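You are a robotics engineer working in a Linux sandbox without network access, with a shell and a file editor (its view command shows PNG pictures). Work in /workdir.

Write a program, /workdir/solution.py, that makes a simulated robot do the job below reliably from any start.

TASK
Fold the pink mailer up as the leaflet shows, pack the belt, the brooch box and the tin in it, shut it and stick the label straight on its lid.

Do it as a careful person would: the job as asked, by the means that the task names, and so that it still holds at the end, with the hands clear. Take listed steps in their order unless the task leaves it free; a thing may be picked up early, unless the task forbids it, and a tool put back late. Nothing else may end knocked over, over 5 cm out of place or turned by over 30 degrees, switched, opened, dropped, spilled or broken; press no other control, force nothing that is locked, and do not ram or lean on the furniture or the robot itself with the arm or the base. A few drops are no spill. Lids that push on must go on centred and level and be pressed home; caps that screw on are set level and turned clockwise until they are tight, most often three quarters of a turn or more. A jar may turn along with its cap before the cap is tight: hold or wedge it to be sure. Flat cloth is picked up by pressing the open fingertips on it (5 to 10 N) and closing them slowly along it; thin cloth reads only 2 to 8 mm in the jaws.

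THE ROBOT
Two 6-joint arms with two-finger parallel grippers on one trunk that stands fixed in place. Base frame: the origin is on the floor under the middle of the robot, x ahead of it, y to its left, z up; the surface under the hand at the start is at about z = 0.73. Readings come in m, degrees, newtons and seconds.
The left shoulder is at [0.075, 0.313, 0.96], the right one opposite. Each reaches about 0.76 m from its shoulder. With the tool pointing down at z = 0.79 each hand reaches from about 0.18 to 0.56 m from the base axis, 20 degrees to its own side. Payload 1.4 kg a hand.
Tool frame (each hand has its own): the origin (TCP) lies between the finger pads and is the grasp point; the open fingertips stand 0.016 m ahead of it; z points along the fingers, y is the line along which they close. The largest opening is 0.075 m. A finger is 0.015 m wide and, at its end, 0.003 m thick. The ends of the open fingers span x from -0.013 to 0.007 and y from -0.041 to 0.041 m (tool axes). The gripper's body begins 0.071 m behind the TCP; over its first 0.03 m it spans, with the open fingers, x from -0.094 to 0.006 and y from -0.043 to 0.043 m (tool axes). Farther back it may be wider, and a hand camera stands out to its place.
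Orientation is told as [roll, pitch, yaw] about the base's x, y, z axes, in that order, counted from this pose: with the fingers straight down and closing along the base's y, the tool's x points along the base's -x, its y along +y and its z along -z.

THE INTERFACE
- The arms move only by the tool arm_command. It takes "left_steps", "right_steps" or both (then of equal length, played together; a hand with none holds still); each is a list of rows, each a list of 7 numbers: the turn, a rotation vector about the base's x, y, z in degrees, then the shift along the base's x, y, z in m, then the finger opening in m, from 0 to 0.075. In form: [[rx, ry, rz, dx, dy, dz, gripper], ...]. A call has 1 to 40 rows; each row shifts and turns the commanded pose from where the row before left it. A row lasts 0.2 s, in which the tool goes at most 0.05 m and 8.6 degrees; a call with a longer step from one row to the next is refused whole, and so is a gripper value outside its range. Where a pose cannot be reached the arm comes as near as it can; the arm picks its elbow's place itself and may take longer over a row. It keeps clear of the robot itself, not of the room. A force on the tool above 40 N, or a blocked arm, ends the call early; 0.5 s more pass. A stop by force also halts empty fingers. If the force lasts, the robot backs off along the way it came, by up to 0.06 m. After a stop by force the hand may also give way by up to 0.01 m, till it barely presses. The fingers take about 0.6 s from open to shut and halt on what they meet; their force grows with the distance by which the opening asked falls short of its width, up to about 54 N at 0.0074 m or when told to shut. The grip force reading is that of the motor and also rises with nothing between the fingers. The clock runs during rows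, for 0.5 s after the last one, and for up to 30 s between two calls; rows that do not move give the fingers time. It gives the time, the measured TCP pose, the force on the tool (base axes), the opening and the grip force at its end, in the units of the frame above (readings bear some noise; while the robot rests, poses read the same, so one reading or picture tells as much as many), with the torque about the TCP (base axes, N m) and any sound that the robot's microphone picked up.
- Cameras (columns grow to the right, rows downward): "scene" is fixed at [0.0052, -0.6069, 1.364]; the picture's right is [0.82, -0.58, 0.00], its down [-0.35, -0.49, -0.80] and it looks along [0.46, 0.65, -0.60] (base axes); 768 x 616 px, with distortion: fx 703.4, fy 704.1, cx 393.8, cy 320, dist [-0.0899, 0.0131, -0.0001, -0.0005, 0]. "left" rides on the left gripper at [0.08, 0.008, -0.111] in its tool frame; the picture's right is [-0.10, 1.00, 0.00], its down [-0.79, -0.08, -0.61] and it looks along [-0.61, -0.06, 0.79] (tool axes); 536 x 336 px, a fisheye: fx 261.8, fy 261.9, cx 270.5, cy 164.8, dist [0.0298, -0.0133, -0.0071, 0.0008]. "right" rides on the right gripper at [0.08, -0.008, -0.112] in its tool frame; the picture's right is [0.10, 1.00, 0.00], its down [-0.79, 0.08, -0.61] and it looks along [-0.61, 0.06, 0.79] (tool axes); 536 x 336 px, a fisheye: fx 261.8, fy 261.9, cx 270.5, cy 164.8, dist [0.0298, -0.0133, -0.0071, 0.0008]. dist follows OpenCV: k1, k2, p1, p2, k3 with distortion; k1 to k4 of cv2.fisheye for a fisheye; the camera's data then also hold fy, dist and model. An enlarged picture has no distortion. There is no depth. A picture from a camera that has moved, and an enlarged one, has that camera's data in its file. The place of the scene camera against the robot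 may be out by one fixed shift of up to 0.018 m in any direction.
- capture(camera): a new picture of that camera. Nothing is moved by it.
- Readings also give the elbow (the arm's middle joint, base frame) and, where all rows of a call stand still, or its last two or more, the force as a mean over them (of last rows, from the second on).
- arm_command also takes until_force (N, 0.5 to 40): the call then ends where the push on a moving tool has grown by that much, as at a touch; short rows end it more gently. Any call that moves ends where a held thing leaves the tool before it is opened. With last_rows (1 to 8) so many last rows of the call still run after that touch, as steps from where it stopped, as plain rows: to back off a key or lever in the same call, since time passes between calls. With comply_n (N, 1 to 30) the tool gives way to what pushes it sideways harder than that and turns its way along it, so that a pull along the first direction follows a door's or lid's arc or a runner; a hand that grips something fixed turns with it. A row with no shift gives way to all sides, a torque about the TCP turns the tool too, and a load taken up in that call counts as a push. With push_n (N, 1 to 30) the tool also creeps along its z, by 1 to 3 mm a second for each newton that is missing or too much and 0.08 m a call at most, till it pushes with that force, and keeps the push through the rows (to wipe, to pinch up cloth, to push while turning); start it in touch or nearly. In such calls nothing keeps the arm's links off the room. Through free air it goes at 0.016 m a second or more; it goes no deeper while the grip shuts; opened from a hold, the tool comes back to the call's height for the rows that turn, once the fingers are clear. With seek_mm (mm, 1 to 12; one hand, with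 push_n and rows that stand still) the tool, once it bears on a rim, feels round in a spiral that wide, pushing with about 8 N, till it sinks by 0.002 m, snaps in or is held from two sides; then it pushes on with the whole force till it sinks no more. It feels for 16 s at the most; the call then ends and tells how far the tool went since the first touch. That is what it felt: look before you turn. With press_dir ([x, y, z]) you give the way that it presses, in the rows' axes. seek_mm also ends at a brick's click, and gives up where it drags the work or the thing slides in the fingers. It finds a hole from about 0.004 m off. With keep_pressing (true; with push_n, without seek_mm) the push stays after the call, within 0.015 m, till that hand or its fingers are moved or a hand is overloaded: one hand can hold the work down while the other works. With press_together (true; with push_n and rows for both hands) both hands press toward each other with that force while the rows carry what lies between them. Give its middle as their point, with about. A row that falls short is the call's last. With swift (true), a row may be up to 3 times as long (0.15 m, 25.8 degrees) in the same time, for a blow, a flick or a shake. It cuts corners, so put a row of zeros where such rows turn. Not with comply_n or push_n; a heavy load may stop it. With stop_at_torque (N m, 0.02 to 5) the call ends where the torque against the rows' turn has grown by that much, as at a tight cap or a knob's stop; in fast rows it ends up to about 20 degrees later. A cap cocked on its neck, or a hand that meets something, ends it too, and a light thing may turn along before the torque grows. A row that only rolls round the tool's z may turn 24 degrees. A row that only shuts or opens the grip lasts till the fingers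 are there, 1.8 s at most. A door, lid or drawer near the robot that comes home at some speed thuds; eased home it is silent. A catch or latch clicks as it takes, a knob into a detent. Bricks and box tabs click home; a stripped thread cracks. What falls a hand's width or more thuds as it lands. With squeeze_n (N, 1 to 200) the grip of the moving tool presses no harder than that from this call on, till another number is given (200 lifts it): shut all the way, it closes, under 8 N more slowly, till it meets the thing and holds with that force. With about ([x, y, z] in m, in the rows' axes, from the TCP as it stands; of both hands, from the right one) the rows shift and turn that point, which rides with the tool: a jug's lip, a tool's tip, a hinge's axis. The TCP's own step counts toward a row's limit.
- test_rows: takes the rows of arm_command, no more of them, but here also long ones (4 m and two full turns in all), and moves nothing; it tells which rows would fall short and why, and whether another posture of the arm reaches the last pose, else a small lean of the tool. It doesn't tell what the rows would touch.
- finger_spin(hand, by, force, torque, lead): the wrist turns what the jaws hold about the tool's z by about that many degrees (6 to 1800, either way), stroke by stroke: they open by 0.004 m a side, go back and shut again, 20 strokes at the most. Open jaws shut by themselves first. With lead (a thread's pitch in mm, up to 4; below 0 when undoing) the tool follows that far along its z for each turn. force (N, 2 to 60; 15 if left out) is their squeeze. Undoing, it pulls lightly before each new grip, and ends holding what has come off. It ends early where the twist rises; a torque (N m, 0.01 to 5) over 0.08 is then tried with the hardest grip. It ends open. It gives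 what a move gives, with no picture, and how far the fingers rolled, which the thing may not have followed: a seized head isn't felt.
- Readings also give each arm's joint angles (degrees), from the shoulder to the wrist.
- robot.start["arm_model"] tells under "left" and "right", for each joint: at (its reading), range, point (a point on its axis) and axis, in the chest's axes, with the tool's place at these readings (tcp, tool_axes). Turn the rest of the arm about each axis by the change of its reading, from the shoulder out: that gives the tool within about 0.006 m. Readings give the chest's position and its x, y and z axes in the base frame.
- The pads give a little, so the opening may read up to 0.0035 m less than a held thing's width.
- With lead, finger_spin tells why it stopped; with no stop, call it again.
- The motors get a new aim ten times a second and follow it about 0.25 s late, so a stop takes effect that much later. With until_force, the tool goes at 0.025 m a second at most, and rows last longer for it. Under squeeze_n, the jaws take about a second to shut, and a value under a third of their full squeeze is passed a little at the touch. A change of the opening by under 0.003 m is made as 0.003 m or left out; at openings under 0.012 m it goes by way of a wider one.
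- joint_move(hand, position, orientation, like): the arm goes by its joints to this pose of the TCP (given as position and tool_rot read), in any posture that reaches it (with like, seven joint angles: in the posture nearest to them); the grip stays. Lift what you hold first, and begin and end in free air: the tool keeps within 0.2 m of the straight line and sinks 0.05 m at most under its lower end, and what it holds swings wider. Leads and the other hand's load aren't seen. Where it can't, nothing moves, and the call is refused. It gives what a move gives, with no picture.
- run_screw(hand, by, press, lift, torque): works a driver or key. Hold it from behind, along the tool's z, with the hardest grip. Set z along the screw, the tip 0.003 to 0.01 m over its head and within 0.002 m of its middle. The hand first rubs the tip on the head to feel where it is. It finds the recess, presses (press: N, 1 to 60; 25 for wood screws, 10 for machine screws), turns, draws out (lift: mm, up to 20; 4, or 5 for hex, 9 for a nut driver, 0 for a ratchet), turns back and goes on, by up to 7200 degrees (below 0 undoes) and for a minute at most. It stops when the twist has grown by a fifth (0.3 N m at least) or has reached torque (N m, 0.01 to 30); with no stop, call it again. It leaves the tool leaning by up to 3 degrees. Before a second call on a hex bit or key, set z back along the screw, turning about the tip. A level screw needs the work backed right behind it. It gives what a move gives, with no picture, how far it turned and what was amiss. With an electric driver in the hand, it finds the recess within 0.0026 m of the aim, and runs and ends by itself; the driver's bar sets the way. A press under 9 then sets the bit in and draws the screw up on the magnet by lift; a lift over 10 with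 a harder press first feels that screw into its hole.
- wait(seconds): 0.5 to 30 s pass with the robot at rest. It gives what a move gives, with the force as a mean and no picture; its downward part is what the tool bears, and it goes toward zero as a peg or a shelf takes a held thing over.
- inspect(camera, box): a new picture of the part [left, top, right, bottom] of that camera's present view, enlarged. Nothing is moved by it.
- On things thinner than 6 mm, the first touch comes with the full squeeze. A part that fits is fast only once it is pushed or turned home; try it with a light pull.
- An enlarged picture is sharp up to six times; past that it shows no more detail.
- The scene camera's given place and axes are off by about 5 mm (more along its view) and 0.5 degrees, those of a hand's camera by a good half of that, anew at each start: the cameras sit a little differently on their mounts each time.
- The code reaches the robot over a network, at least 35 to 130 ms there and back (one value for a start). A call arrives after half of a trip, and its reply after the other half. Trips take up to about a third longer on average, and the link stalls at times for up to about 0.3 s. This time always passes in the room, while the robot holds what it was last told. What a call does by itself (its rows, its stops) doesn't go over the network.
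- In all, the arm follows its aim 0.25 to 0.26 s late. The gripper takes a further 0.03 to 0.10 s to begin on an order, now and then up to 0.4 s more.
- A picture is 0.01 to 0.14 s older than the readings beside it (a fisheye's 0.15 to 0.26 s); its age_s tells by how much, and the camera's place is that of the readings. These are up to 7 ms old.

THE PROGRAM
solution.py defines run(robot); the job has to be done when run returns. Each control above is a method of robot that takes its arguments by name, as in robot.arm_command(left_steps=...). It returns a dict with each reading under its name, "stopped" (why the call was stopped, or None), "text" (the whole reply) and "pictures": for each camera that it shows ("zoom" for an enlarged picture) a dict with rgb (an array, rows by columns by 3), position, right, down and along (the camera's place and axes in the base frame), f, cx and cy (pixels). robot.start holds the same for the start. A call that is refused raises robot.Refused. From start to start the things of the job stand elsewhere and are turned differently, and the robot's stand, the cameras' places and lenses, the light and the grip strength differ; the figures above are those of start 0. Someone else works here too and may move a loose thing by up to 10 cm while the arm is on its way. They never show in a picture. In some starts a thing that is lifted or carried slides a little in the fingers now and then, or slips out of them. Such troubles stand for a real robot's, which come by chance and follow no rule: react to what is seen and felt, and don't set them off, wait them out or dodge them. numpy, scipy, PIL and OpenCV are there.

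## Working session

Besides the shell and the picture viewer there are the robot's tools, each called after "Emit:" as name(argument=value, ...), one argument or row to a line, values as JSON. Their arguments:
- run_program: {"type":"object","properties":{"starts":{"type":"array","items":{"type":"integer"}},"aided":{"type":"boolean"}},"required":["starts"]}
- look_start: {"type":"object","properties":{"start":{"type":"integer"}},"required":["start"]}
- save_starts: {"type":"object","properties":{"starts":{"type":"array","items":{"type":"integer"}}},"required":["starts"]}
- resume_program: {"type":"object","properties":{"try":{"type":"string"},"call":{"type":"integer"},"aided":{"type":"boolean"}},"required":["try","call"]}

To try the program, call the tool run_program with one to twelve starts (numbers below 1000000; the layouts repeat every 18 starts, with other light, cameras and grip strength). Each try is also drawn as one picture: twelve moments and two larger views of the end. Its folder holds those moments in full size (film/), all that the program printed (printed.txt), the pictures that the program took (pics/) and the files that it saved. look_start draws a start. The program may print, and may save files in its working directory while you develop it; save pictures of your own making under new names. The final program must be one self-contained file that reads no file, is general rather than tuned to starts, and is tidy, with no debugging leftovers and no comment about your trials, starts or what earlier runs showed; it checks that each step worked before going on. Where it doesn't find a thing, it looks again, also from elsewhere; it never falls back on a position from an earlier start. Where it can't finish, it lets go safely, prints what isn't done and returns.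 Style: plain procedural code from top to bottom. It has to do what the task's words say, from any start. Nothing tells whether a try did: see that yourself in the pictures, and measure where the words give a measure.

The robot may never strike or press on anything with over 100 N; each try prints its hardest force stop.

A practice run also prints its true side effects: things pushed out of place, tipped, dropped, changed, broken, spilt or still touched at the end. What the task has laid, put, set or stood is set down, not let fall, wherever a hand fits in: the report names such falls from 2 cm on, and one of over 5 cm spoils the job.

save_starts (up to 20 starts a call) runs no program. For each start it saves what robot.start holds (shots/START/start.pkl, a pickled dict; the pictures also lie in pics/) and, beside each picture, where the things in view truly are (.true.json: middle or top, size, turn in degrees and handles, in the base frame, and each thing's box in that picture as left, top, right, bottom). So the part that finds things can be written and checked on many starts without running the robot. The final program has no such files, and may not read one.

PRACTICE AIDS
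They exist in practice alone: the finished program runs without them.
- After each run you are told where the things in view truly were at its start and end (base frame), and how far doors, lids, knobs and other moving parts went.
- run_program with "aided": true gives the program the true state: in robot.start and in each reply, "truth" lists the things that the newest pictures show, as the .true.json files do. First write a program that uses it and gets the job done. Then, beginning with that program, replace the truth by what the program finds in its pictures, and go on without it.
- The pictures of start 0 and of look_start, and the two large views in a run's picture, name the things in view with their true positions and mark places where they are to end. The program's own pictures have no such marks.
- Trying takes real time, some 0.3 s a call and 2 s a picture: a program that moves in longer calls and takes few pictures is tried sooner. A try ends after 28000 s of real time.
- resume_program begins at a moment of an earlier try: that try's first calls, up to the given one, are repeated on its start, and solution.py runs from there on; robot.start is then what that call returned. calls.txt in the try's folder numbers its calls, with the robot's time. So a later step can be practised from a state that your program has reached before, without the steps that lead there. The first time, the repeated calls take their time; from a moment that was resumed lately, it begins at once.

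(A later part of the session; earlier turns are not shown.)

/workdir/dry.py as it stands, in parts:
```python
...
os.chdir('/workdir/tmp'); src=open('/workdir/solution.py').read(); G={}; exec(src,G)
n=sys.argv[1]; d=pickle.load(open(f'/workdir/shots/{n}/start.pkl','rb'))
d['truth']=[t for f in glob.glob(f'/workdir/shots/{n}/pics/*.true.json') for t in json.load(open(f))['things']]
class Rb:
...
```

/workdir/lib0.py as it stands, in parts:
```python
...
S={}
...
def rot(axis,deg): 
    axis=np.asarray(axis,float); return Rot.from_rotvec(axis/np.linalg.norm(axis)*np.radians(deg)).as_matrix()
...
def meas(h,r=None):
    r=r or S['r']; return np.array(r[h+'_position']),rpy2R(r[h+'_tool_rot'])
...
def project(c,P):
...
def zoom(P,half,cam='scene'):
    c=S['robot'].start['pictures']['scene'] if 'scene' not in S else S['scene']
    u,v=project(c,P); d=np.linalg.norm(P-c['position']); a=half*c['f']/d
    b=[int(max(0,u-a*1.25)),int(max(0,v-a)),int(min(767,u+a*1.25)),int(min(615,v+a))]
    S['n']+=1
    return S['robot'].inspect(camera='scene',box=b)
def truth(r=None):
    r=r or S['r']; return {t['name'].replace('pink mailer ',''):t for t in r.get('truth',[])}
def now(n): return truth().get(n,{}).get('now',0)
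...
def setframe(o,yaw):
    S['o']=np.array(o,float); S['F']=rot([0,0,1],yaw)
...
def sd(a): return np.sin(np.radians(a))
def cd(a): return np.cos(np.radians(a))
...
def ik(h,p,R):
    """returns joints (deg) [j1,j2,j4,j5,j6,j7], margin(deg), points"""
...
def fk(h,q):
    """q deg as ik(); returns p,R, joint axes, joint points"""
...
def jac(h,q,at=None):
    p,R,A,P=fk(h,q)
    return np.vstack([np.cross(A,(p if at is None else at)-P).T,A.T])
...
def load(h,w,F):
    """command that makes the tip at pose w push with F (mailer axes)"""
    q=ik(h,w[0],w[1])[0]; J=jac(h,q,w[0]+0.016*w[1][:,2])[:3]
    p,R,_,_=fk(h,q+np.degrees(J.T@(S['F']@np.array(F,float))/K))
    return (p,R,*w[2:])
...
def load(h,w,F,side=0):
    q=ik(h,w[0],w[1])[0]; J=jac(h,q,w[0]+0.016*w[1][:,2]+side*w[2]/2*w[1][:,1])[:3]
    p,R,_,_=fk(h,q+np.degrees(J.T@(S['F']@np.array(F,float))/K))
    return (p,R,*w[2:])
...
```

View /workdir/tmp/a.png

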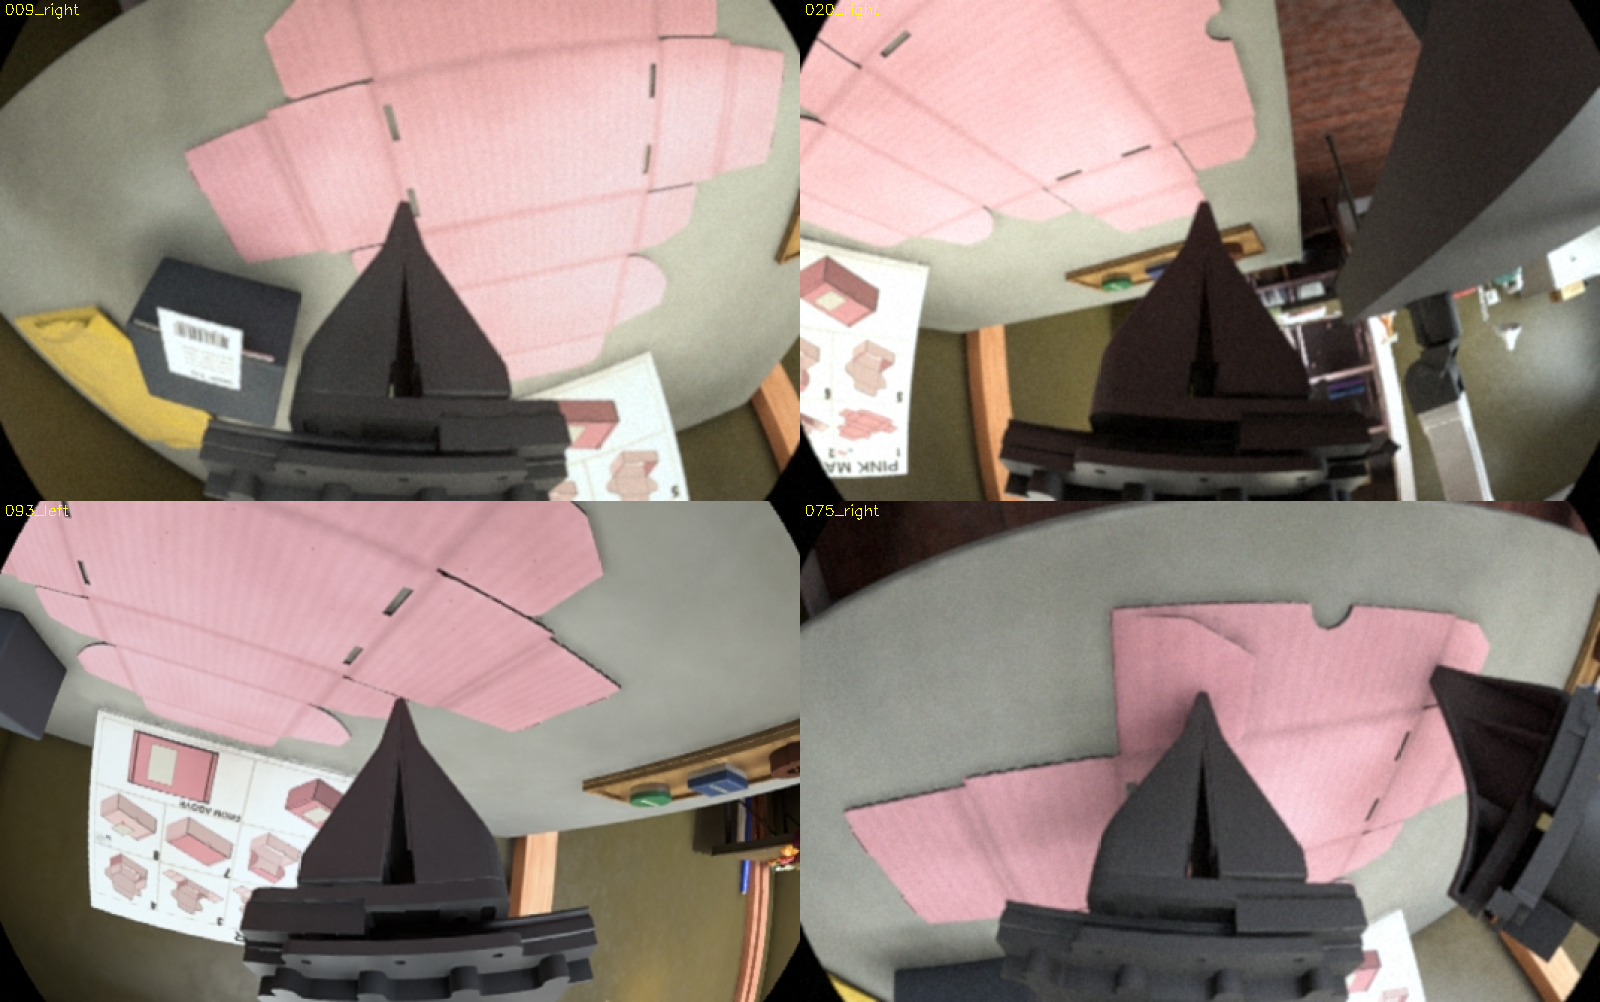

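```bash
cd /workdir && cat > vis0.py <<'E'
# ---------------------------------------------------------------- mailer model (mm)
def arcpts(cx,cy,r,a0,a1,n): return [(cx+r*cd(a),cy+r*sd(a)) for a in np.linspace(a0,a1,n)]
def flip(pts,sx=1,sy=1):
    q=[(sx*x,sy*y) for x,y in pts]; return q if sx*sy>0 else q[::-1]
def build_panels():
    # name: parent, hinge point, outward direction, outline (anticlockwise), indices of outline sides that are creases
    P={'base':(None,(0,0),(1,0),[(-88,-54),(88,-54),(88,54),(-88,54)],[])}
    cut={'base':[]}
    P['front']=('base',(0,-54),(0,-1),[(-85,-54),(-85,-114.7),*arcpts(0,-114.7,11,180,0,7),(85,-114.7),(85,-54)],None)
    return P
def make_model():
    M_={}
    def add(n,par,hp,out,poly,cuts): M_[n]=dict(parent=par,at=np.array([*hp,0.]),out=np.array([*out,0.]),poly=np.array(poly,float),cuts=[np.array(c,float) for c in cuts])
    slot=[(79.3,16.8),(79.3,39.5),(84.3,39.5),(84.3,16.8),(79.3,16.8)]
    add('base',None,(0,0),(1,0),[(-88,-54),(88,-54),(88,54),(-88,54)],[flip(slot,a,b) for a in (1,-1) for b in (1,-1)])
    top=[(-85,-114.7),*arcpts(0,-114.7,11,180,0,7),(85,-114.7)]
    add('front','base',(0,-54),(0,-1),[(-85,-54),*top,(85,-54)],[top])
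    add('back','base',(0,54),(0,1),[(85,54),(85,115),(-85,115),(-85,54)],[])
    add('lid','back',(0,115),(0,1),[(77.5,115),(77.5,218.5),(-77.5,218.5),(-77.5,115)],[])
    half=[(72.5,218.5),*arcpts(52,253,20.5,0,90,5)]; tuck=half+flip(half,-1)
    add('tuck','lid',(0,218.5),(0,1),tuck,[tuck])
    ear=[(85,57),(130.5,57),(134.3,61.5),(134.3,96.8),(109.5,111.2),(85,112.4)]
    wing=[(77.5,117.5),(85,118.7),(96.7,124.4),(109.5,135.4),(120.3,148.7),(128.6,162),(128.6,194),(77.5,212.4)]
    inner=[(156.5,-51),(214.5,-48.2),(214.5,48.2),(156.5,51)]
    for s,k in ((1,'R'),(-1,'L')):
        add('fear'+k,'front',(85*s,0),(s,0),flip(ear,s,-1),[flip(ear,s,-1)])
        add('bear'+k,'back',(85*s,0),(s,0),flip(ear,s),[flip(ear,s)])
        add('wing'+k,'lid',(77.5*s,0),(s,0),flip(wing,s),[flip(wing,s)])
        add('outer'+k,'base',(88*s,0),(s,0),flip([(88,-55.3),(149.5,-55.3),(149.5,55.3),(88,55.3)],s),[flip([(95,-55.3),(149.5,-55.3)],s,b) for b in (1,-1)])
        add('top'+k,'outer'+k,(149.5*s,0),(s,0),flip([(149.5,-51.3),(156.5,-51),(156.5,51),(149.5,51.3)],s),[])
        add('inner'+k,'top'+k,(156.5*s,0),(s,0),flip(inner,s),[flip(inner[:2]+[(214.5,-39)],s,b) for b in (1,-1)]+[flip([(214.5,-16),(214.5,16)],s)])
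    for m in M_.values():
        pts=[]
        for c in m['cuts']:
            for a,b in zip(c[:-1],c[1:]):
                L=np.linalg.norm(b-a); n=max(1,int(round(L/4)))
                pts+=[[*(a+(b-a)*(i+.5)/n),*((b-a)/L)] for i in range(n)]
        m['pts']=np.array(pts).reshape(-1,4)
    return M_
PANELS=make_model()
def frames(ang):
    F={}
    for n,m in PANELS.items():
        if m['parent'] is None: F[n]=(np.eye(3),np.array([0,0,1.5])); continue
        R0,t0=F[m['parent']]; R=rot(np.cross(m['out'],[0,0,1]),ang.get(n,0))
        F[n]=(R0@R,t0+R0@(m['at']-R@m['at']))
    return F
def inside(poly,q):
    a,b=poly,np.roll(poly,-1,0); x,y=q[:,:1],q[:,1:2]
    cr=((a[:,1]>y)!=(b[:,1]>y))&(x<(b[:,0]-a[:,0])*(y-a[:,1])/(b[:,1]-a[:,1]+1e-12)+a[:,0])
    return cr.sum(1)%2==1
def hit(F,eye,P):
    """nearest panel along the rays eye->P: ray parameter (1 at P)"""
    best=np.full(len(P),np.inf)
    for n,m in PANELS.items():
        R,t=F[n]; e=(eye-t)@R; q=(P-t)@R
        s=(np.sign(e[2])*1.5-e[2])/(q[:,2]-e[2]+1e-12); x=e+s[:,None]*(q-e)
        ok=(s>0)&inside(m['poly'],x[:,:2]); best=np.where(ok&(s<best),s,best)
    return best
def lens(c,q):
    if c.get('model')=='fisheye':
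        rr=np.hypot(q[...,0],q[...,1])+1e-12; t=np.arctan2(rr,q[...,2]); k=c['dist']
        td=t*(1+k[0]*t**2+k[1]*t**4+k[2]*t**6+k[3]*t**8); x,y=q[...,0]/rr*td,q[...,1]/rr*td
    else:
        x,y=q[...,0]/q[...,2],q[...,1]/q[...,2]
        if c.get('model'):
            k=c['dist']; r2=x*x+y*y; d=1+k[0]*r2+k[1]*r2*r2+k[4]*r2**3
            x,y=x*d+2*k[2]*x*y+k[3]*(r2+2*x*x),y*d+k[2]*(r2+2*y*y)+2*k[3]*x*y
    return np.stack([c['f']*x+c['cx'],c.get('fy',c['f'])*y+c['cy']],-1)
def camaxes(c):
    u,_,v=np.linalg.svd(np.array([c['right'],c['down'],c['along']]).T); return u@v
def sample(img,uv):
    sh=uv.shape[:-1]; uv=uv.reshape(len(uv),-1,2).astype('f4')
    return cv2.remap(img,uv[...,0],uv[...,1],cv2.INTER_LINEAR,borderMode=cv2.BORDER_REPLICATE).reshape(sh+img.shape[2:])
def features(c):
    a=c['rgb'].astype('f4'); mg=cv2.GaussianBlur((a[...,0]+a[...,2])/2-a[...,1],(0,0),0.8)
    lum=cv2.GaussianBlur(a.mean(2),(0,0),1.5); ref=np.median(lum[mg>np.percentile(mg,90)])
    dark=cv2.morphologyEx((lum<0.5*ref).astype('u1'),cv2.MORPH_OPEN,np.ones((7,7),'u1'))
    bad=cv2.dilate(dark,np.ones((9,9),'u1')); bad[:2]=bad[-2:]=1; bad[:,:2]=bad[:,-2:]=1
    return mg,bad.astype('f4')
def edge_points(F,eye,sel=None):
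    Ps,Ts,Ns,ids=[],[],[],[]
    for i,(n,m) in enumerate(PANELS.items()):
        p=m['pts']
        if not len(p): continue
        R,t=F[n]; s=np.sign(((eye-t)@R)[2]); z=np.zeros(len(p))
        Ps.append(np.c_[p[:,:2],z+1.5*s]@R.T+t); Ts.append(np.c_[p[:,2:],z]@R.T); Ns.append(np.c_[p[:,3],-p[:,2],z]@R.T); ids+=[i]*len(p)
    return np.vstack(Ps),np.vstack(Ts),np.vstack(Ns),np.array(ids)
def fit_camera(c,eye,A,ang={},reach=(12,8,5,3,3),coarse=True):
    """eye (mm), A (camera axes) in the mailer frame"""
    mg,bad=features(c); F=frames(ang); P,T,N,ids=edge_points(F,eye)
    vis=hit(F,eye,P-0.3*N)>0.99; open_=hit(F,eye,P+4*N)==np.inf
    keep=vis; P,T,N,open_=P[keep],T[keep],N[keep],open_[keep]|(ids[keep]==0)
    def view(eye,A):
        uv=lens(c,(P-eye)@A); t=lens(c,(P+T-eye)@A)-uv; o=lens(c,(P+N-eye)@A)-uv
        n=np.c_[t[:,1],-t[:,0]]; n/=np.linalg.norm(n,axis=1)[:,None]; n*=np.sign((n*o).sum(1))[:,None]
        return uv,n,((P-eye)@A)[:,2]>0.25*np.linalg.norm(P-eye,axis=1)
    if coarse:
        sm=cv2.GaussianBlur(mg,(0,0),3); best=None
        for rx in np.arange(-7,7.1,1.4):
            for ry in np.arange(-7,7.1,1.4):
                for rz in (-5,-2.5,0,2.5,5):
                    A1=A@Rot.from_rotvec(np.radians([rx,ry,rz])).as_matrix(); uv,n,ok=view(eye,A1); ok&=open_
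                    a,b=uv[ok]-4*n[ok],uv[ok]+4*n[ok]
                    sc=((sample(sm,a)-sample(sm,b))*(1-sample(bad,a))*(1-sample(bad,b))).sum()
                    if best is None or sc>best[0]: best=(sc,A1)
        A=best[1]
    e0,A0=eye,A
    for L in reach:
        uv,n,ok=view(eye,A); s=np.arange(-L-1,L+1.1,0.5); tg=np.c_[-n[:,1],n[:,0]]
        pr=np.mean([sample(mg,uv[:,None]+s[None,:,None]*n[:,None]+k*tg[:,None]) for k in (-1,0,1)],0)
        g=(pr[:,:-4]-pr[:,4:]); s=s[2:-2]; g=g*(1-sample(bad,uv[:,None]+s[None,:,None]*n[:,None]))
        j=np.clip((g*np.exp(-0.5*(s/L)**2)).argmax(1),1,len(s)-2); i=np.arange(len(j))
        y0,y1,y2=g[i,j-1],g[i,j],g[i,j+1]; d=s[j]+0.25*np.clip((y0-y2)/np.minimum(y0-2*y1+y2,-1e-6),-2,2)
        ok&=(sample(bad,uv)<0.1)&(y1>max(1.5,0.25*np.percentile(y1[ok],85)))&(open_|(L<=3))
        tgt=uv+d[:,None]*n
        for it in range(4):
            def res(x): return ((lens(c,(P[ok]-eye-x[:3])@(A@Rot.from_rotvec(np.radians(x[3:])).as_matrix()))-tgt[ok])*n[ok]).sum(1)
            r=res(np.zeros(6)); J=np.array([(res(1e-2*e)-r)/1e-2 for e in np.eye(6)]).T
            w=1/(1+(r/max(0.5,L/5))**2); pw=np.array([1/8]*3+[1/3]*3)**2*4
            dx=np.r_[eye-e0,np.degrees(Rot.from_matrix(A0.T@A).as_rotvec())]
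            H=J.T@(J*w[:,None])+np.diag(pw); x=-np.linalg.solve(H,J.T@(w*r)+pw*dx)
            eye=eye+x[:3]; A=A@Rot.from_rotvec(np.radians(x[3:])).as_matrix()
    return eye,A,dict(n=int((np.abs(r)<1).sum()),tot=int(ok.sum()),med=float(np.median(np.abs(r))),H=H,uv=view(eye,A)[0],ok=ok)
E
cat > dev/cal.py <<'E'
import sys,os; sys.path.insert(0,'/workdir'); os.chdir('/workdir/tmp')
exec(open('/workdir/lib0.py').read()); exec(open('/workdir/vis0.py').read())
for run in sys.argv[1:]:
    m,rec=pickle.load(open(f'/workdir/runs/{run}/cal.pkl','rb')); setframe([*m['centre'][:2],0.73],m['yaw']); out=[]; ims=[]
    for h,r,c,cmd in rec:
        t0=time.time(); eye=S['F'].T@(c['position']-S['o'])*1000; A=S['F'].T@camaxes(c)
        e1,A1,info=fit_camera(c,eye,A)
        p,R=meas(h,r); pc=camaxes(c).T@(p-c['position']); Rc=camaxes(c).T@R
        p1=S['o']+S['F']@(e1/1000+A1@pc); R1=S['F']@A1@Rc
        out.append((h,r,p,R,p1,R1,cmd,info,c))
        print(h[0],'dp',np.round((p1-p)*1000,1),'dR',np.round(np.degrees(Rot.from_matrix(R1@R.T).as_rotvec()),1),info['n'],info['tot'],round(info['med'],2),'trk',np.round((p-cmd[0])*1000,1),round(time.time()-t0,1))
        im=c['rgb'][:,:,::-1].copy()
        for (u,v),k in zip(info['uv'],info['ok']):
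            if 0<u<535 and 0<v<335: cv2.circle(im,(int(u*16),int(v*16)),12,(0,200,0) if k else (255,0,0),-1,cv2.LINE_AA,4)
        ims.append(im)
    pickle.dump(out,open(f'/workdir/tmp/cal_{run}.pkl','wb'))
    cv2.imwrite('a.png',np.vstack([np.hstack(ims[i:i+3]) for i in (0,3,24)]))
E
python3 dev/cal.py 016_start13
```

```text
r dp [ 0.8  2.1 -4.8] dR [ 0.6  0.1 -0.3] 193 215 0.21 trk [0.7 0.8 4.4] 0.2
r dp [ 2.2  1.6 -6.2] dR [ 0.2 -0.6 -0.9] 285 313 0.26 trk [0.3 0.9 2.7] 0.2
r dp [-1.9  1.1 -8.4] dR [ 0.   0.1 -0.6] 191 205 0.23 trk [1.7 1.8 4.8] 0.2
r dp [-2.2  0.1 -7.9] dR [-0.7  0.1 -0.8] 200 212 0.25 trk [2.9 1.9 2.6] 0.2
r dp [-2.2  2.9 -4.1] dR [-0.1  0.2 -0.4] 234 254 0.25 trk [2.6 1.  3.2] 0.2
r dp [ -1.5   0.3 -10.1] dR [-0.3 -0.2 -1. ] 220 241 0.22 trk [1.9 0.9 3.9] 0.2
r dp [-1.7  2.8 -5.7] dR [ 0.1  0.  -0.5] 297 322 0.24 trk [ 0.7  2.9 -0.3] 0.2
r dp [-4.9  2.6 -7.5] dR [-0.3  0.4 -0.1] 154 159 0.23 trk [1.5 1.6 4.2] 0.2
r dp [ 2.8 -0.1 -4.8] dR [ 0.2  0.1 -0.4] 311 321 0.25 trk [1.5 1.7 1.1] 0.2
r dp [ 4.5 -0.9 -5.3] dR [ 0.3 -0.  -0.5] 247 272 0.34 trk [ 0.2 -0.3  2.5] 0.2
r dp [-1.   3.3 -7.2] dR [-0.1  0.7  0.2] 175 194 0.24 trk [1.7 1.8 3.5] 0.2
r dp [-0.1  3.  -6.8] dR [ 0.2 -0.6 -0.8] 317 350 0.27 trk [1.4 1.8 3. ] 0.2
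r dp [ 2.6 -0.3 -5. ] dR [ 0.5 -0.6 -0.7] 240 256 0.21 trk [1.2 3.1 3.1] 0.2
r dp [ 0.6  1.6 -7.1] dR [ 0.3 -0.4 -1. ] 316 329 0.22 trk [1.  0.9 0.8] 0.2
r dp [-1.5  0.1 -7.7] dR [-0.  -0.4 -1.1] 291 305 0.21 trk [1.4 1.2 1.9] 0.2
r dp [ 0.7  1.5 -5.6] dR [ 0.3  0.1 -0.3] 228 241 0.22 trk [1.9 2.7 4.6] 0.2
r dp [ 2.4  2.1 -5.6] dR [ 0.6 -0.5 -0.6] 239 248 0.22 trk [-1.4  1.3  0.2] 0.2
r dp [-1.7  0.6 -6.3] dR [ 0.1 -0.5 -1. ] 317 340 0.21 trk [-0.7  1.   2.8] 0.2
r dp [ 2.7  1.2 -5.5] dR [ 0.4 -0.3 -0.8] 346 367 0.31 trk [-0.5  2.4  2.7] 0.2
r dp [ 0.   3.9 -6.5] dR [ 0.3 -0.2 -0.7] 266 282 0.19 trk [-1.1  2.4  3. ] 0.2
r dp [-2.2 -1.  -8.7] dR [-0.6  0.1 -0.7] 192 212 0.23 trk [-0.5  4.7  3.5] 0.2
r dp [ 0.6  5.4 -3. ] dR [ 0.4  0.  -0.5] 299 326 0.16 trk [0.6 2.  2.7] 0.2
l dp [ 0.4 -0.5 -2.2] dR [ 0.7 -2.1  1.7] 224 260 0.26 trk [ 3.  -0.3  3.2] 0.2
l dp [ 0.8 -1.3  1.7] dR [ 0.7 -1.6  1.7] 244 264 0.15 trk [ 2.  -2.8  3.8] 0.2
l dp [-3.9 -0.3  0.2] dR [-0.5 -1.7  1.9] 262 275 0.22 trk [ 2.3 -2.1  4.5] 0.2
l dp [-4.  -2.8 -0.1] dR [ 0.1 -2.4  1.4] 298 308 0.2 trk [-1.9 -0.8 -1.3] 0.2
l dp [-1.2 -2.5  3.3] dR [ 0.6 -2.2  1.5] 342 371 0.23 trk [-3.5  1.3 -6.1] 0.2
l dp [-2.1  0.1 -1.3] dR [ 0.5 -1.4  2.1] 215 217 0.22 trk [-2.4  0.3 -1.2] 0.2
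l dp [ 1.2 -2.6  2.2] dR [-0.5 -1.5  1.9] 126 127 0.13 trk [-2.3 -0.7 -2.7] 0.2
l dp [-2.3 -0.5  1.5] dR [ 0.4 -2.1  1.7] 299 317 0.19 trk [-0.8 -0.9 -1.3] 0.2
l dp [ 0.8 -3.5  4.7] dR [-0.3 -2.3  1.8] 288 303 0.16 trk [-0.3  1.4 -0.7] 0.2
l dp [-0.6 -6.   1.6] dR [ 0.3 -2.2  1.4] 211 227 0.22 trk [-2.5  0.8 -0.4] 0.2
l dp [-4.3 -0.5  4.5] dR [-0.1 -1.9  1.7] 272 295 0.18 trk [-2.6 -2.5 -0.6] 0.2
l dp [-1.1 -0.2  0.4] dR [ 0.8 -1.8  1.7] 324 340 0.23 trk [ 0.3 -2.1 -1.1] 0.2
l dp [ 1.5 23.9  9.7] dR [ 9.2 -3.5  5.3] 50 105 1.2 trk [-1.3 -1.  -2.1] 0.2
l dp [-1.5 -0.3  0.9] dR [ 0.6 -2.   1.7] 331 356 0.25 trk [-1.1  0.2 -1.9] 0.2
l dp [ 2.8 -3.4  2.5] dR [ 0.4 -2.1  1.9] 223 240 0.14 trk [ 0.2  0.1 -0.7] 0.2
l dp [-2.9 -0.7 -1.3] dR [ 0.9 -2.   1.4] 298 321 0.21 trk [-1.5 -0.5 -1.2] 0.2
l dp [-0.  -0.8 -0.9] dR [ 1.  -1.8  1.6] 350 369 0.18 trk [-0.5  1.7 -2.9] 0.2
l dp [1.5 0.1 0.9] dR [ 0.9 -1.7  2. ] 354 370 0.2 trk [-0.6 -0.2  1.6] 0.2
l dp [-1.6 -0.5  4.5] dR [-0.6 -2.2  1.8] 234 234 0.18 trk [ 0.5 -0.7  0.9] 0.2
l dp [-3.7 -0.5 -2.5] dR [ 0.9 -1.6  1.7] 212 226 0.27 trk [ 0.7 -0.   3.7] 0.2
```

View /workdir/tmp/a.png

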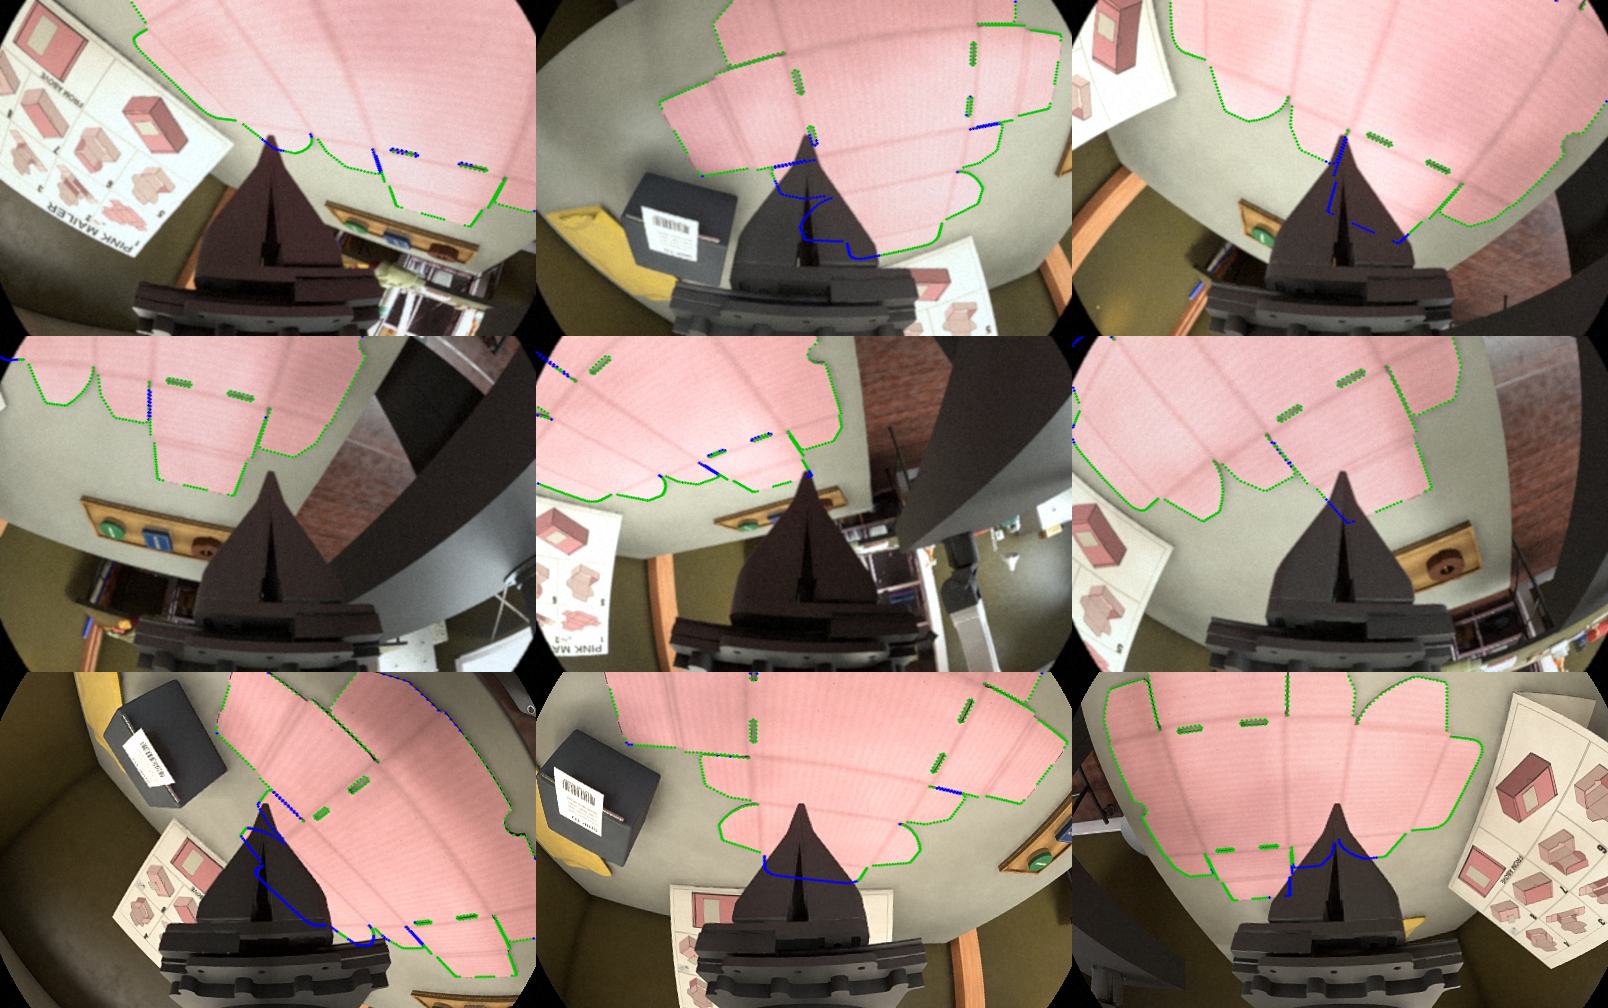

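```bash
cd /workdir && python3 dev/cal.py 016_start16 | awk '{print}' | cut -c1-75 | sed -n '1~4p'; cat > dev/cal2.py <<'E'
import sys,os; sys.path.insert(0,'/workdir'); os.chdir('/workdir/tmp')
exec(open('/workdir/lib0.py').read())
def skew(v): return np.array([[0,-v[2],v[1]],[v[2],0,-v[0]],[-v[1],v[0],0]])
def grav(h,q):
    p,R,A,P=fk(h,q); g=np.array([0,0,-9.81])
    ms=[(1,1.2,(P[1]+P[2])/2),(2,1.0,(P[2]+P[3])/2),(3,0.45,(P[3]+P[4])/2),(4,0.35,P[4]),(5,0.7,P[4]+0.07*R[:,2]+0.01*R[:,0])]
    return np.array([sum(m*np.cross(c-P[j],g)@A[j] for k,m,c in ms if k>=j) for j in range(6)])
for run in sys.argv[1:]:
    out=pickle.load(open(f'cal_{run}.pkl','rb'))
    for h in ('right','left'):
        D=[o for o in out if o[0]==h and o[7]['med']<0.5]
        for name,use in (('const',''),('off','o'),('off+cam','oc'),('off+cam+grav','ocg'),('+sgn','ocgs')):
            X=[];Y=[]
            for _,r,p,R,p1,R1,cmd,info,c in D:
                q=ik(h,p,R)[0]; J=jac(h,q); J[:3]*=1000*np.pi/180; tq=grav(h,q)
                cols=[np.eye(6)[:,[0,1,5]]+np.c_[np.zeros((6,2)),np.r_[np.cross([0,0,1],p-[0.38,-0.08,0.73])*17.45,0,0,0]]] if use else [np.eye(6)]; pr=[1,1,0.4] if use else [10]*6
                if 'o' in use: cols.append(J); pr+=[2]*6
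                if 'c' in use: cols.append(np.block([[R,-17.45*skew(p-c['position'])@R],[0*R,R]])); pr+=[2]*3+[.3]*3
                if 'g' in use: cols.append((J*tq)[:,1:]); pr+=[.2,.2,.5,1,1]
                if 's' in use: cols.append(J*np.sign(ik(h,*cmd)[0]-q)); pr+=[.3]*6
                X.append(np.hstack(cols)); Y.append(np.r_[(p1-p)*1000,np.degrees(Rot.from_matrix(R1@R.T).as_rotvec())])
            X=np.array(X);Y=np.array(Y); w=np.array([1/.7]*3+[1/.2]*3)
            Xw=(X*w[:,None]).reshape(-1,X.shape[2]); x=np.linalg.solve(Xw.T@Xw+np.diag(1/np.array(pr)**2),Xw.T@(Y*w).ravel())
            print(run[4:],h[0],name.ljust(13),(Y-X@x).std(0).round(2),x[3:].round(1) if use in('ocg','ocgs') else '')
E
python3 dev/cal2.py 016_start13 016_start16
```

```text
r dp [-0.2  4.7 -0.2] dR [ 0.1 -0.5 -1. ] 211 225 0.18 trk [-1.9 -1.4  1.5]
r dp [-0.2  3.2 -0.7] dR [-0.7 -0.5 -0.9] 228 261 0.19 trk [ 1.  -0.1  1.3]
r dp [ 6.3 -2.6 -0.6] dR [-0.2 -0.9 -1.2] 336 353 0.21 trk [0.  1.4 2.1] 0.
r dp [ 3.1  3.3 -2.7] dR [-0.5 -1.2 -1.1] 323 347 0.18 trk [ 1.  -0.6  0.7]
r dp [-1.9  3.3 -1.5] dR [-0.7 -1.  -0.9] 319 349 0.2 trk [ 0.3 -1.4  2.1] 
r dp [ 1.5  5.2 -0.3] dR [-0.4 -0.2 -1. ] 304 342 0.18 trk [-0.6 -1.8  3.8]
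l dp [  4.9  16.  -13.1] dR [1.4 3.6 0.6] 293 313 0.18 trk [ 0.1 -0.8  1.8]
l dp [  3.6  15.4 -11.2] dR [1.3 4.  1.2] 319 326 0.17 trk [0.9 0.9 2.2] 0.
l dp [ 1.3 12.1 -6.3] dR [0.5 4.2 0.9] 324 334 0.19 trk [ 1.  -1.8  4.2] 0.
l dp [  8.7  19.8 -18.6] dR [ 3.2  3.7 -0.4] 176 180 0.16 trk [-2.4  0.5  2
l dp [  8.4  16.8 -18.6] dR [2.3 3.4 0. ] 266 282 0.17 trk [ 0.  -0.8  7.8]
start13 r const         [2.21 1.6  1.61 0.35 0.35 0.32] 
start13 r off           [1.87 1.52 1.22 0.35 0.19 0.26] 
start13 r off+cam       [0.74 1.03 1.12 0.31 0.17 0.26] 
start13 r off+cam+grav  [0.49 0.91 0.94 0.27 0.13 0.26] [ 0.2 -1.3  0.9 -0.8  0.3  1.1 -1.6  0.8  6.3 -0.2 -0.  -0.   0.1  0.   0.6  0.4 -0.3]
start13 r +sgn          [0.51 0.85 0.8  0.23 0.13 0.27] [ 0.1 -1.4  1.  -0.7  0.3  1.1 -1.5  0.9  6.4 -0.1 -0.  -0.   0.1 -0.   0.6  0.5 -0.3 -0.  -0.1 -0.   0.  -0.  -0. ]
start13 l const         [2.02 1.57 2.13 0.52 0.28 0.2 ] 
start13 l off           [2.29 1.66 1.46 0.15 0.14 0.15] 
start13 l off+cam       [1.09 1.03 1.14 0.16 0.14 0.15] 
start13 l off+cam+grav  [0.96 0.78 0.8  0.12 0.09 0.14] [ 1.  -1.5  0.5 -1.9  2.2  1.   0.8  2.8 -2.  -0.  -0.  -0.1  0.1  0.1  0.5  0.6  0.6]
start13 l +sgn          [0.89 0.67 0.7  0.12 0.1  0.14] [ 1.  -1.6  0.5 -1.8  2.2  1.   1.   2.8 -1.9 -0.  -0.  -0.1  0.1  0.1  0.3  0.6  0.5 -0.1  0.1  0.1  0.1 -0.  -0. ]
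start16 r const         [3.07 2.16 1.06 0.28 0.37 0.18] 
start16 r off           [2.33 2.24 1.12 0.27 0.2  0.19] 
start16 r off+cam       [0.65 0.88 0.65 0.22 0.15 0.17] 
start16 r off+cam+grav  [0.49 0.81 0.58 0.19 0.09 0.17] [ 0.4 -1.2  0.7 -0.9  1.3  1.2 -3.4  1.6  2.7 -0.1 -0.2 -0.   0.1  0.1  0.4  0.6 -0.2]
start16 r +sgn          [0.43 0.77 0.58 0.18 0.09 0.16] [ 0.4 -1.2  0.7 -0.9  1.3  1.2 -3.4  1.7  2.8 -0.1 -0.2 -0.   0.1  0.1  0.4  0.5 -0.1 -0.  -0.  -0.  -0.   0.  -0. ]
start16 l const         [3.15 2.62 4.86 0.96 0.38 0.52] 
start16 l off           [0.63 1.43 1.94 0.34 0.19 0.19] 
start16 l off+cam       [0.9  1.24 1.74 0.32 0.13 0.18] 
start16 l off+cam+grav  [0.84 1.15 1.59 0.3  0.1  0.18] [-2.2  0.2  0.3  2.6 -2.   0.6 -0.1 -0.3  1.3  0.  -0.3  0.   0.   0.   0.9 -0.2  0.2]
start16 l +sgn          [0.78 1.08 1.25 0.25 0.09 0.18] [-2.2  0.3  1.   2.7 -1.9  0.7 -0.1 -0.3  1.2  0.1 -0.2  0.   0.1 -0.1  0.8 -0.4 -0.2 -0.  -0.2  0.1  0.2 -0.   0. ]
```

```bash
cd /workdir
cat > dev/trk.py <<'E'
import sys,os; sys.path.insert(0,'/workdir'); os.chdir('/workdir/tmp')
exec(open('/workdir/lib0.py').read())
for run in sys.argv[1:]:
    out=pickle.load(open(f'cal_{run}.pkl','rb'))
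    for h in ('right','left'):
        E=[];Dq=[]
        for _,r,p,R,p1,R1,cmd,info,c in [o for o in out if o[0]==h]:
            q=ik(h,p,R)[0]; qc=ik(h,*cmd)[0]; qp=ik(h,cmd[0]+[0,0,0.02],cmd[1])[0]
            if cmd[0][2]<0.84: E.append(qc-q); Dq.append(qc-qp)
        E=np.array(E);Dq=np.array(Dq)
        print(run,h,len(E))
        for j in range(6):
            o=np.argsort(Dq[:,j]); print('  j',j,' '.join(f'{Dq[i,j]:.0f}:{E[i,j]:.2f}' for i in o[::2]))
E
python3 dev/trk.py 016_start13 016_start16
```

```text
016_start13 right 9
  j 0 0:0.04 0:-0.03 0:0.08 0:-0.09 0:-0.31
  j 1 1:0.17 2:-0.21 2:-0.01 3:0.62 4:0.72
  j 2 1:0.12 2:0.81 2:0.57 2:0.30 3:0.63
  j 3 -6:-0.16 -5:-0.51 -4:-0.43 -4:-0.88 -4:-0.40
  j 4 0:0.11 0:-0.17 0:-0.02 0:0.20 0:0.07
  j 5 0:-0.21 0:-0.53 0:-0.51 0:-0.66 0:-0.85
016_start13 left 16
  j 0 0:0.19 0:0.18 0:-0.28 0:-0.09 0:-0.64 0:-0.43 0:-0.21 0:0.20
  j 1 1:0.28 2:0.50 2:-0.16 2:0.13 2:0.19 3:0.37 3:0.13 3:0.09
  j 2 1:-0.39 1:0.23 1:-0.62 1:-0.21 2:1.22 2:1.32 2:0.26 2:-1.42
  j 3 -5:-0.09 -4:1.55 -4:1.30 -4:0.17 -4:-0.88 -4:0.30 -3:-0.11 -3:0.10
  j 4 0:-0.14 0:0.22 0:-0.34 0:-0.35 0:-1.15 0:-0.84 0:-0.98 0:0.61
  j 5 0:0.11 0:0.18 0:0.06 0:-0.07 0:-0.42 0:-0.26 0:-0.06 0:-0.06
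016_start16 right 9
  j 0 0:0.08 0:-0.04 0:-0.09 0:0.11 0:-0.04
  j 1 2:0.16 2:0.54 2:0.68 3:0.66 3:0.65
  j 2 1:-0.77 2:0.08 2:-0.28 2:0.69 2:0.13
  j 3 -5:-0.45 -4:-0.58 -4:0.03 -4:-0.64 -4:-0.04
  j 4 0:0.08 0:-0.05 0:0.12 0:0.21 0:0.21
  j 5 0:-0.27 0:-0.35 0:0.23 0:0.33 0:0.30
016_start16 left 17
  j 0 0:0.32 0:0.03 0:0.03 0:-0.02 0:0.15 0:-0.17 0:-0.18 0:-0.06 0:0.04
  j 1 1:0.52 1:0.38 2:0.28 2:0.37 2:0.64 2:0.79 2:0.28 3:0.97 3:0.67
  j 2 1:1.13 1:-0.19 1:0.64 1:0.48 2:-0.14 2:-0.25 2:0.72 2:0.00 3:-2.03
  j 3 -4:0.14 -4:-0.22 -4:0.28 -4:-0.55 -4:0.11 -4:-0.88 -3:0.53 -3:0.13 -3:-0.33
  j 4 0:-0.07 0:0.25 0:-0.01 0:0.35 0:0.41 0:0.09 0:0.07 0:0.04 0:0.12
  j 5 0:-0.02 0:-0.07 0:0.21 0:0.17 0:0.09 0:-0.07 0:-0.36 0:-0.27 0:-0.51
```

```bash
cd /workdir && cat > dev/lay.py <<'E'
import sys,os,glob; sys.path.insert(0,'/workdir'); os.chdir('/workdir/tmp')
exec(open('/workdir/lib0.py').read()); exec(open('/workdir/vis0.py').read())
ims=[];L=[]
for n in range(18):
    d=pickle.load(open(f'/workdir/shots/{n}/start.pkl','rb')); T={}
    for f in glob.glob(f'/workdir/shots/{n}/pics/*.true.json'):
        for t in json.load(open(f))['things']: T[t['name']]=t
    s=340; Y,X=np.meshgrid(np.arange(0.56,-0.6,-1/s),np.arange(0.86,0.08,-1/s))
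    c=d['pictures']['scene']; uv=project(c,np.stack([X,Y,X*0+0.73],-1)).astype('f4')
    im=cv2.remap(c['rgb'],uv[...,0],uv[...,1],cv2.INTER_LINEAR)[:,:,::-1].copy()
    px=lambda p: np.int32(np.c_[(0.56-p[:,1])*s,(0.86-p[:,0])*s]*16)
    def put(t,poly,col): cv2.polylines(im,[px(np.array(poly)@rot([0,0,1],t['yaw'])[:2,:2].T+t['centre'][:2])],True,col,1,cv2.LINE_AA,4)
    for m in PANELS.values(): put(T['pink mailer'],m['poly']/1000,(0,0,255))
    for k in ('order tray','label feeder','label'):
        if k in T: put(T[k],np.array([(1,1),(1,-1),(-1,-1),(-1,1)])*T[k]['size'][:2]/2,(0,255,255))
    for x in (0.2,0.3,0.4): cv2.line(im,(0,int((0.86-x)*s)),(12,int((0.86-x)*s)),(255,255,255))
    cv2.line(im,(int(.56*s),250),(int(.56*s),265),(255,255,255))
    cv2.putText(im,str(n),(4,16),0,0.6,(0,255,0),2); ims.append(im)
    print(n,[k for k in ('order tray','label feeder') if k not in T],end=' ')
ims+=[ims[0]*0]*2
cv2.imwrite('a.png',np.vstack([np.hstack(ims[i:i+4]) for i in range(0,20,4)]))
E
python3 dev/lay.py; python3 - <<'E'
import pickle
f=open('/workdir/runs/016_start16/replies.pkl','rb')
for i in range(3): k,kw,r=pickle.load(f); print(k,r['text'][:900] if i else '')
E
```

```text
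0 ['order tray', 'label feeder'] 1 [] 2 [] 3 ['label feeder'] 4 ['order tray', 'label feeder'] 5 ['order tray', 'label feeder'] 6 ['order tray', 'label feeder'] 7 ['order tray', 'label feeder'] 8 [] 9 [] 10 ['order tray', 'label feeder'] 11 ['order tray', 'label feeder'] 12 ['label feeder'] 13 ['order tray', 'label feeder'] 14 ['label feeder'] 15 ['order tray'] 16 [] 17 ['order tray'] start 
test_rows every row is in reach
arm_command time: 1.6
left_position: [0.2195, 0.4199, 0.951]
left_tool_rot: [0.2, 0.5, -0.2]
left_wrist_force: [3.0, 2.7, 1.1]
left_wrist_torque: [-0.04, 0.09, -0.04]
left_finger_gap: 0.0
left_grasp_force: 42.9
left_joint angles: [-30.2, -7.1, 0.0, 117.9, 69.5, 90.4, -30.3]
left_elbow: [0.0491, 0.2941, 1.2222]
right_position: [0.221, -0.4198, 0.9499]
right_tool_rot: [-0.2, 0.2, 0.1]
right_wrist_force: [2.6, -1.4, 1.2]
right_wrist_torque: [0.02, 0.04, -0.02]
right_finger_gap: 0.0
right_grasp_force: 42.9
right_joint angles: [-30.0, -7.1, 0.0, 118.1, 69.1, 90.3, -30.1]
right_elbow: [0.049, -0.2941, 1.2222]
left joints allow a turn about the tool's z of: [90.0, -160.0]
right joints allow a turn about the tool's z of: [160.0, -90.0]
chest position: [0.0001, 0.0001, 0.9599]
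chest axes: [[1.0, 0.0, 0.0], [0.0, 1.0, 0.0], [0.0, 0.0, 1.0]]
```

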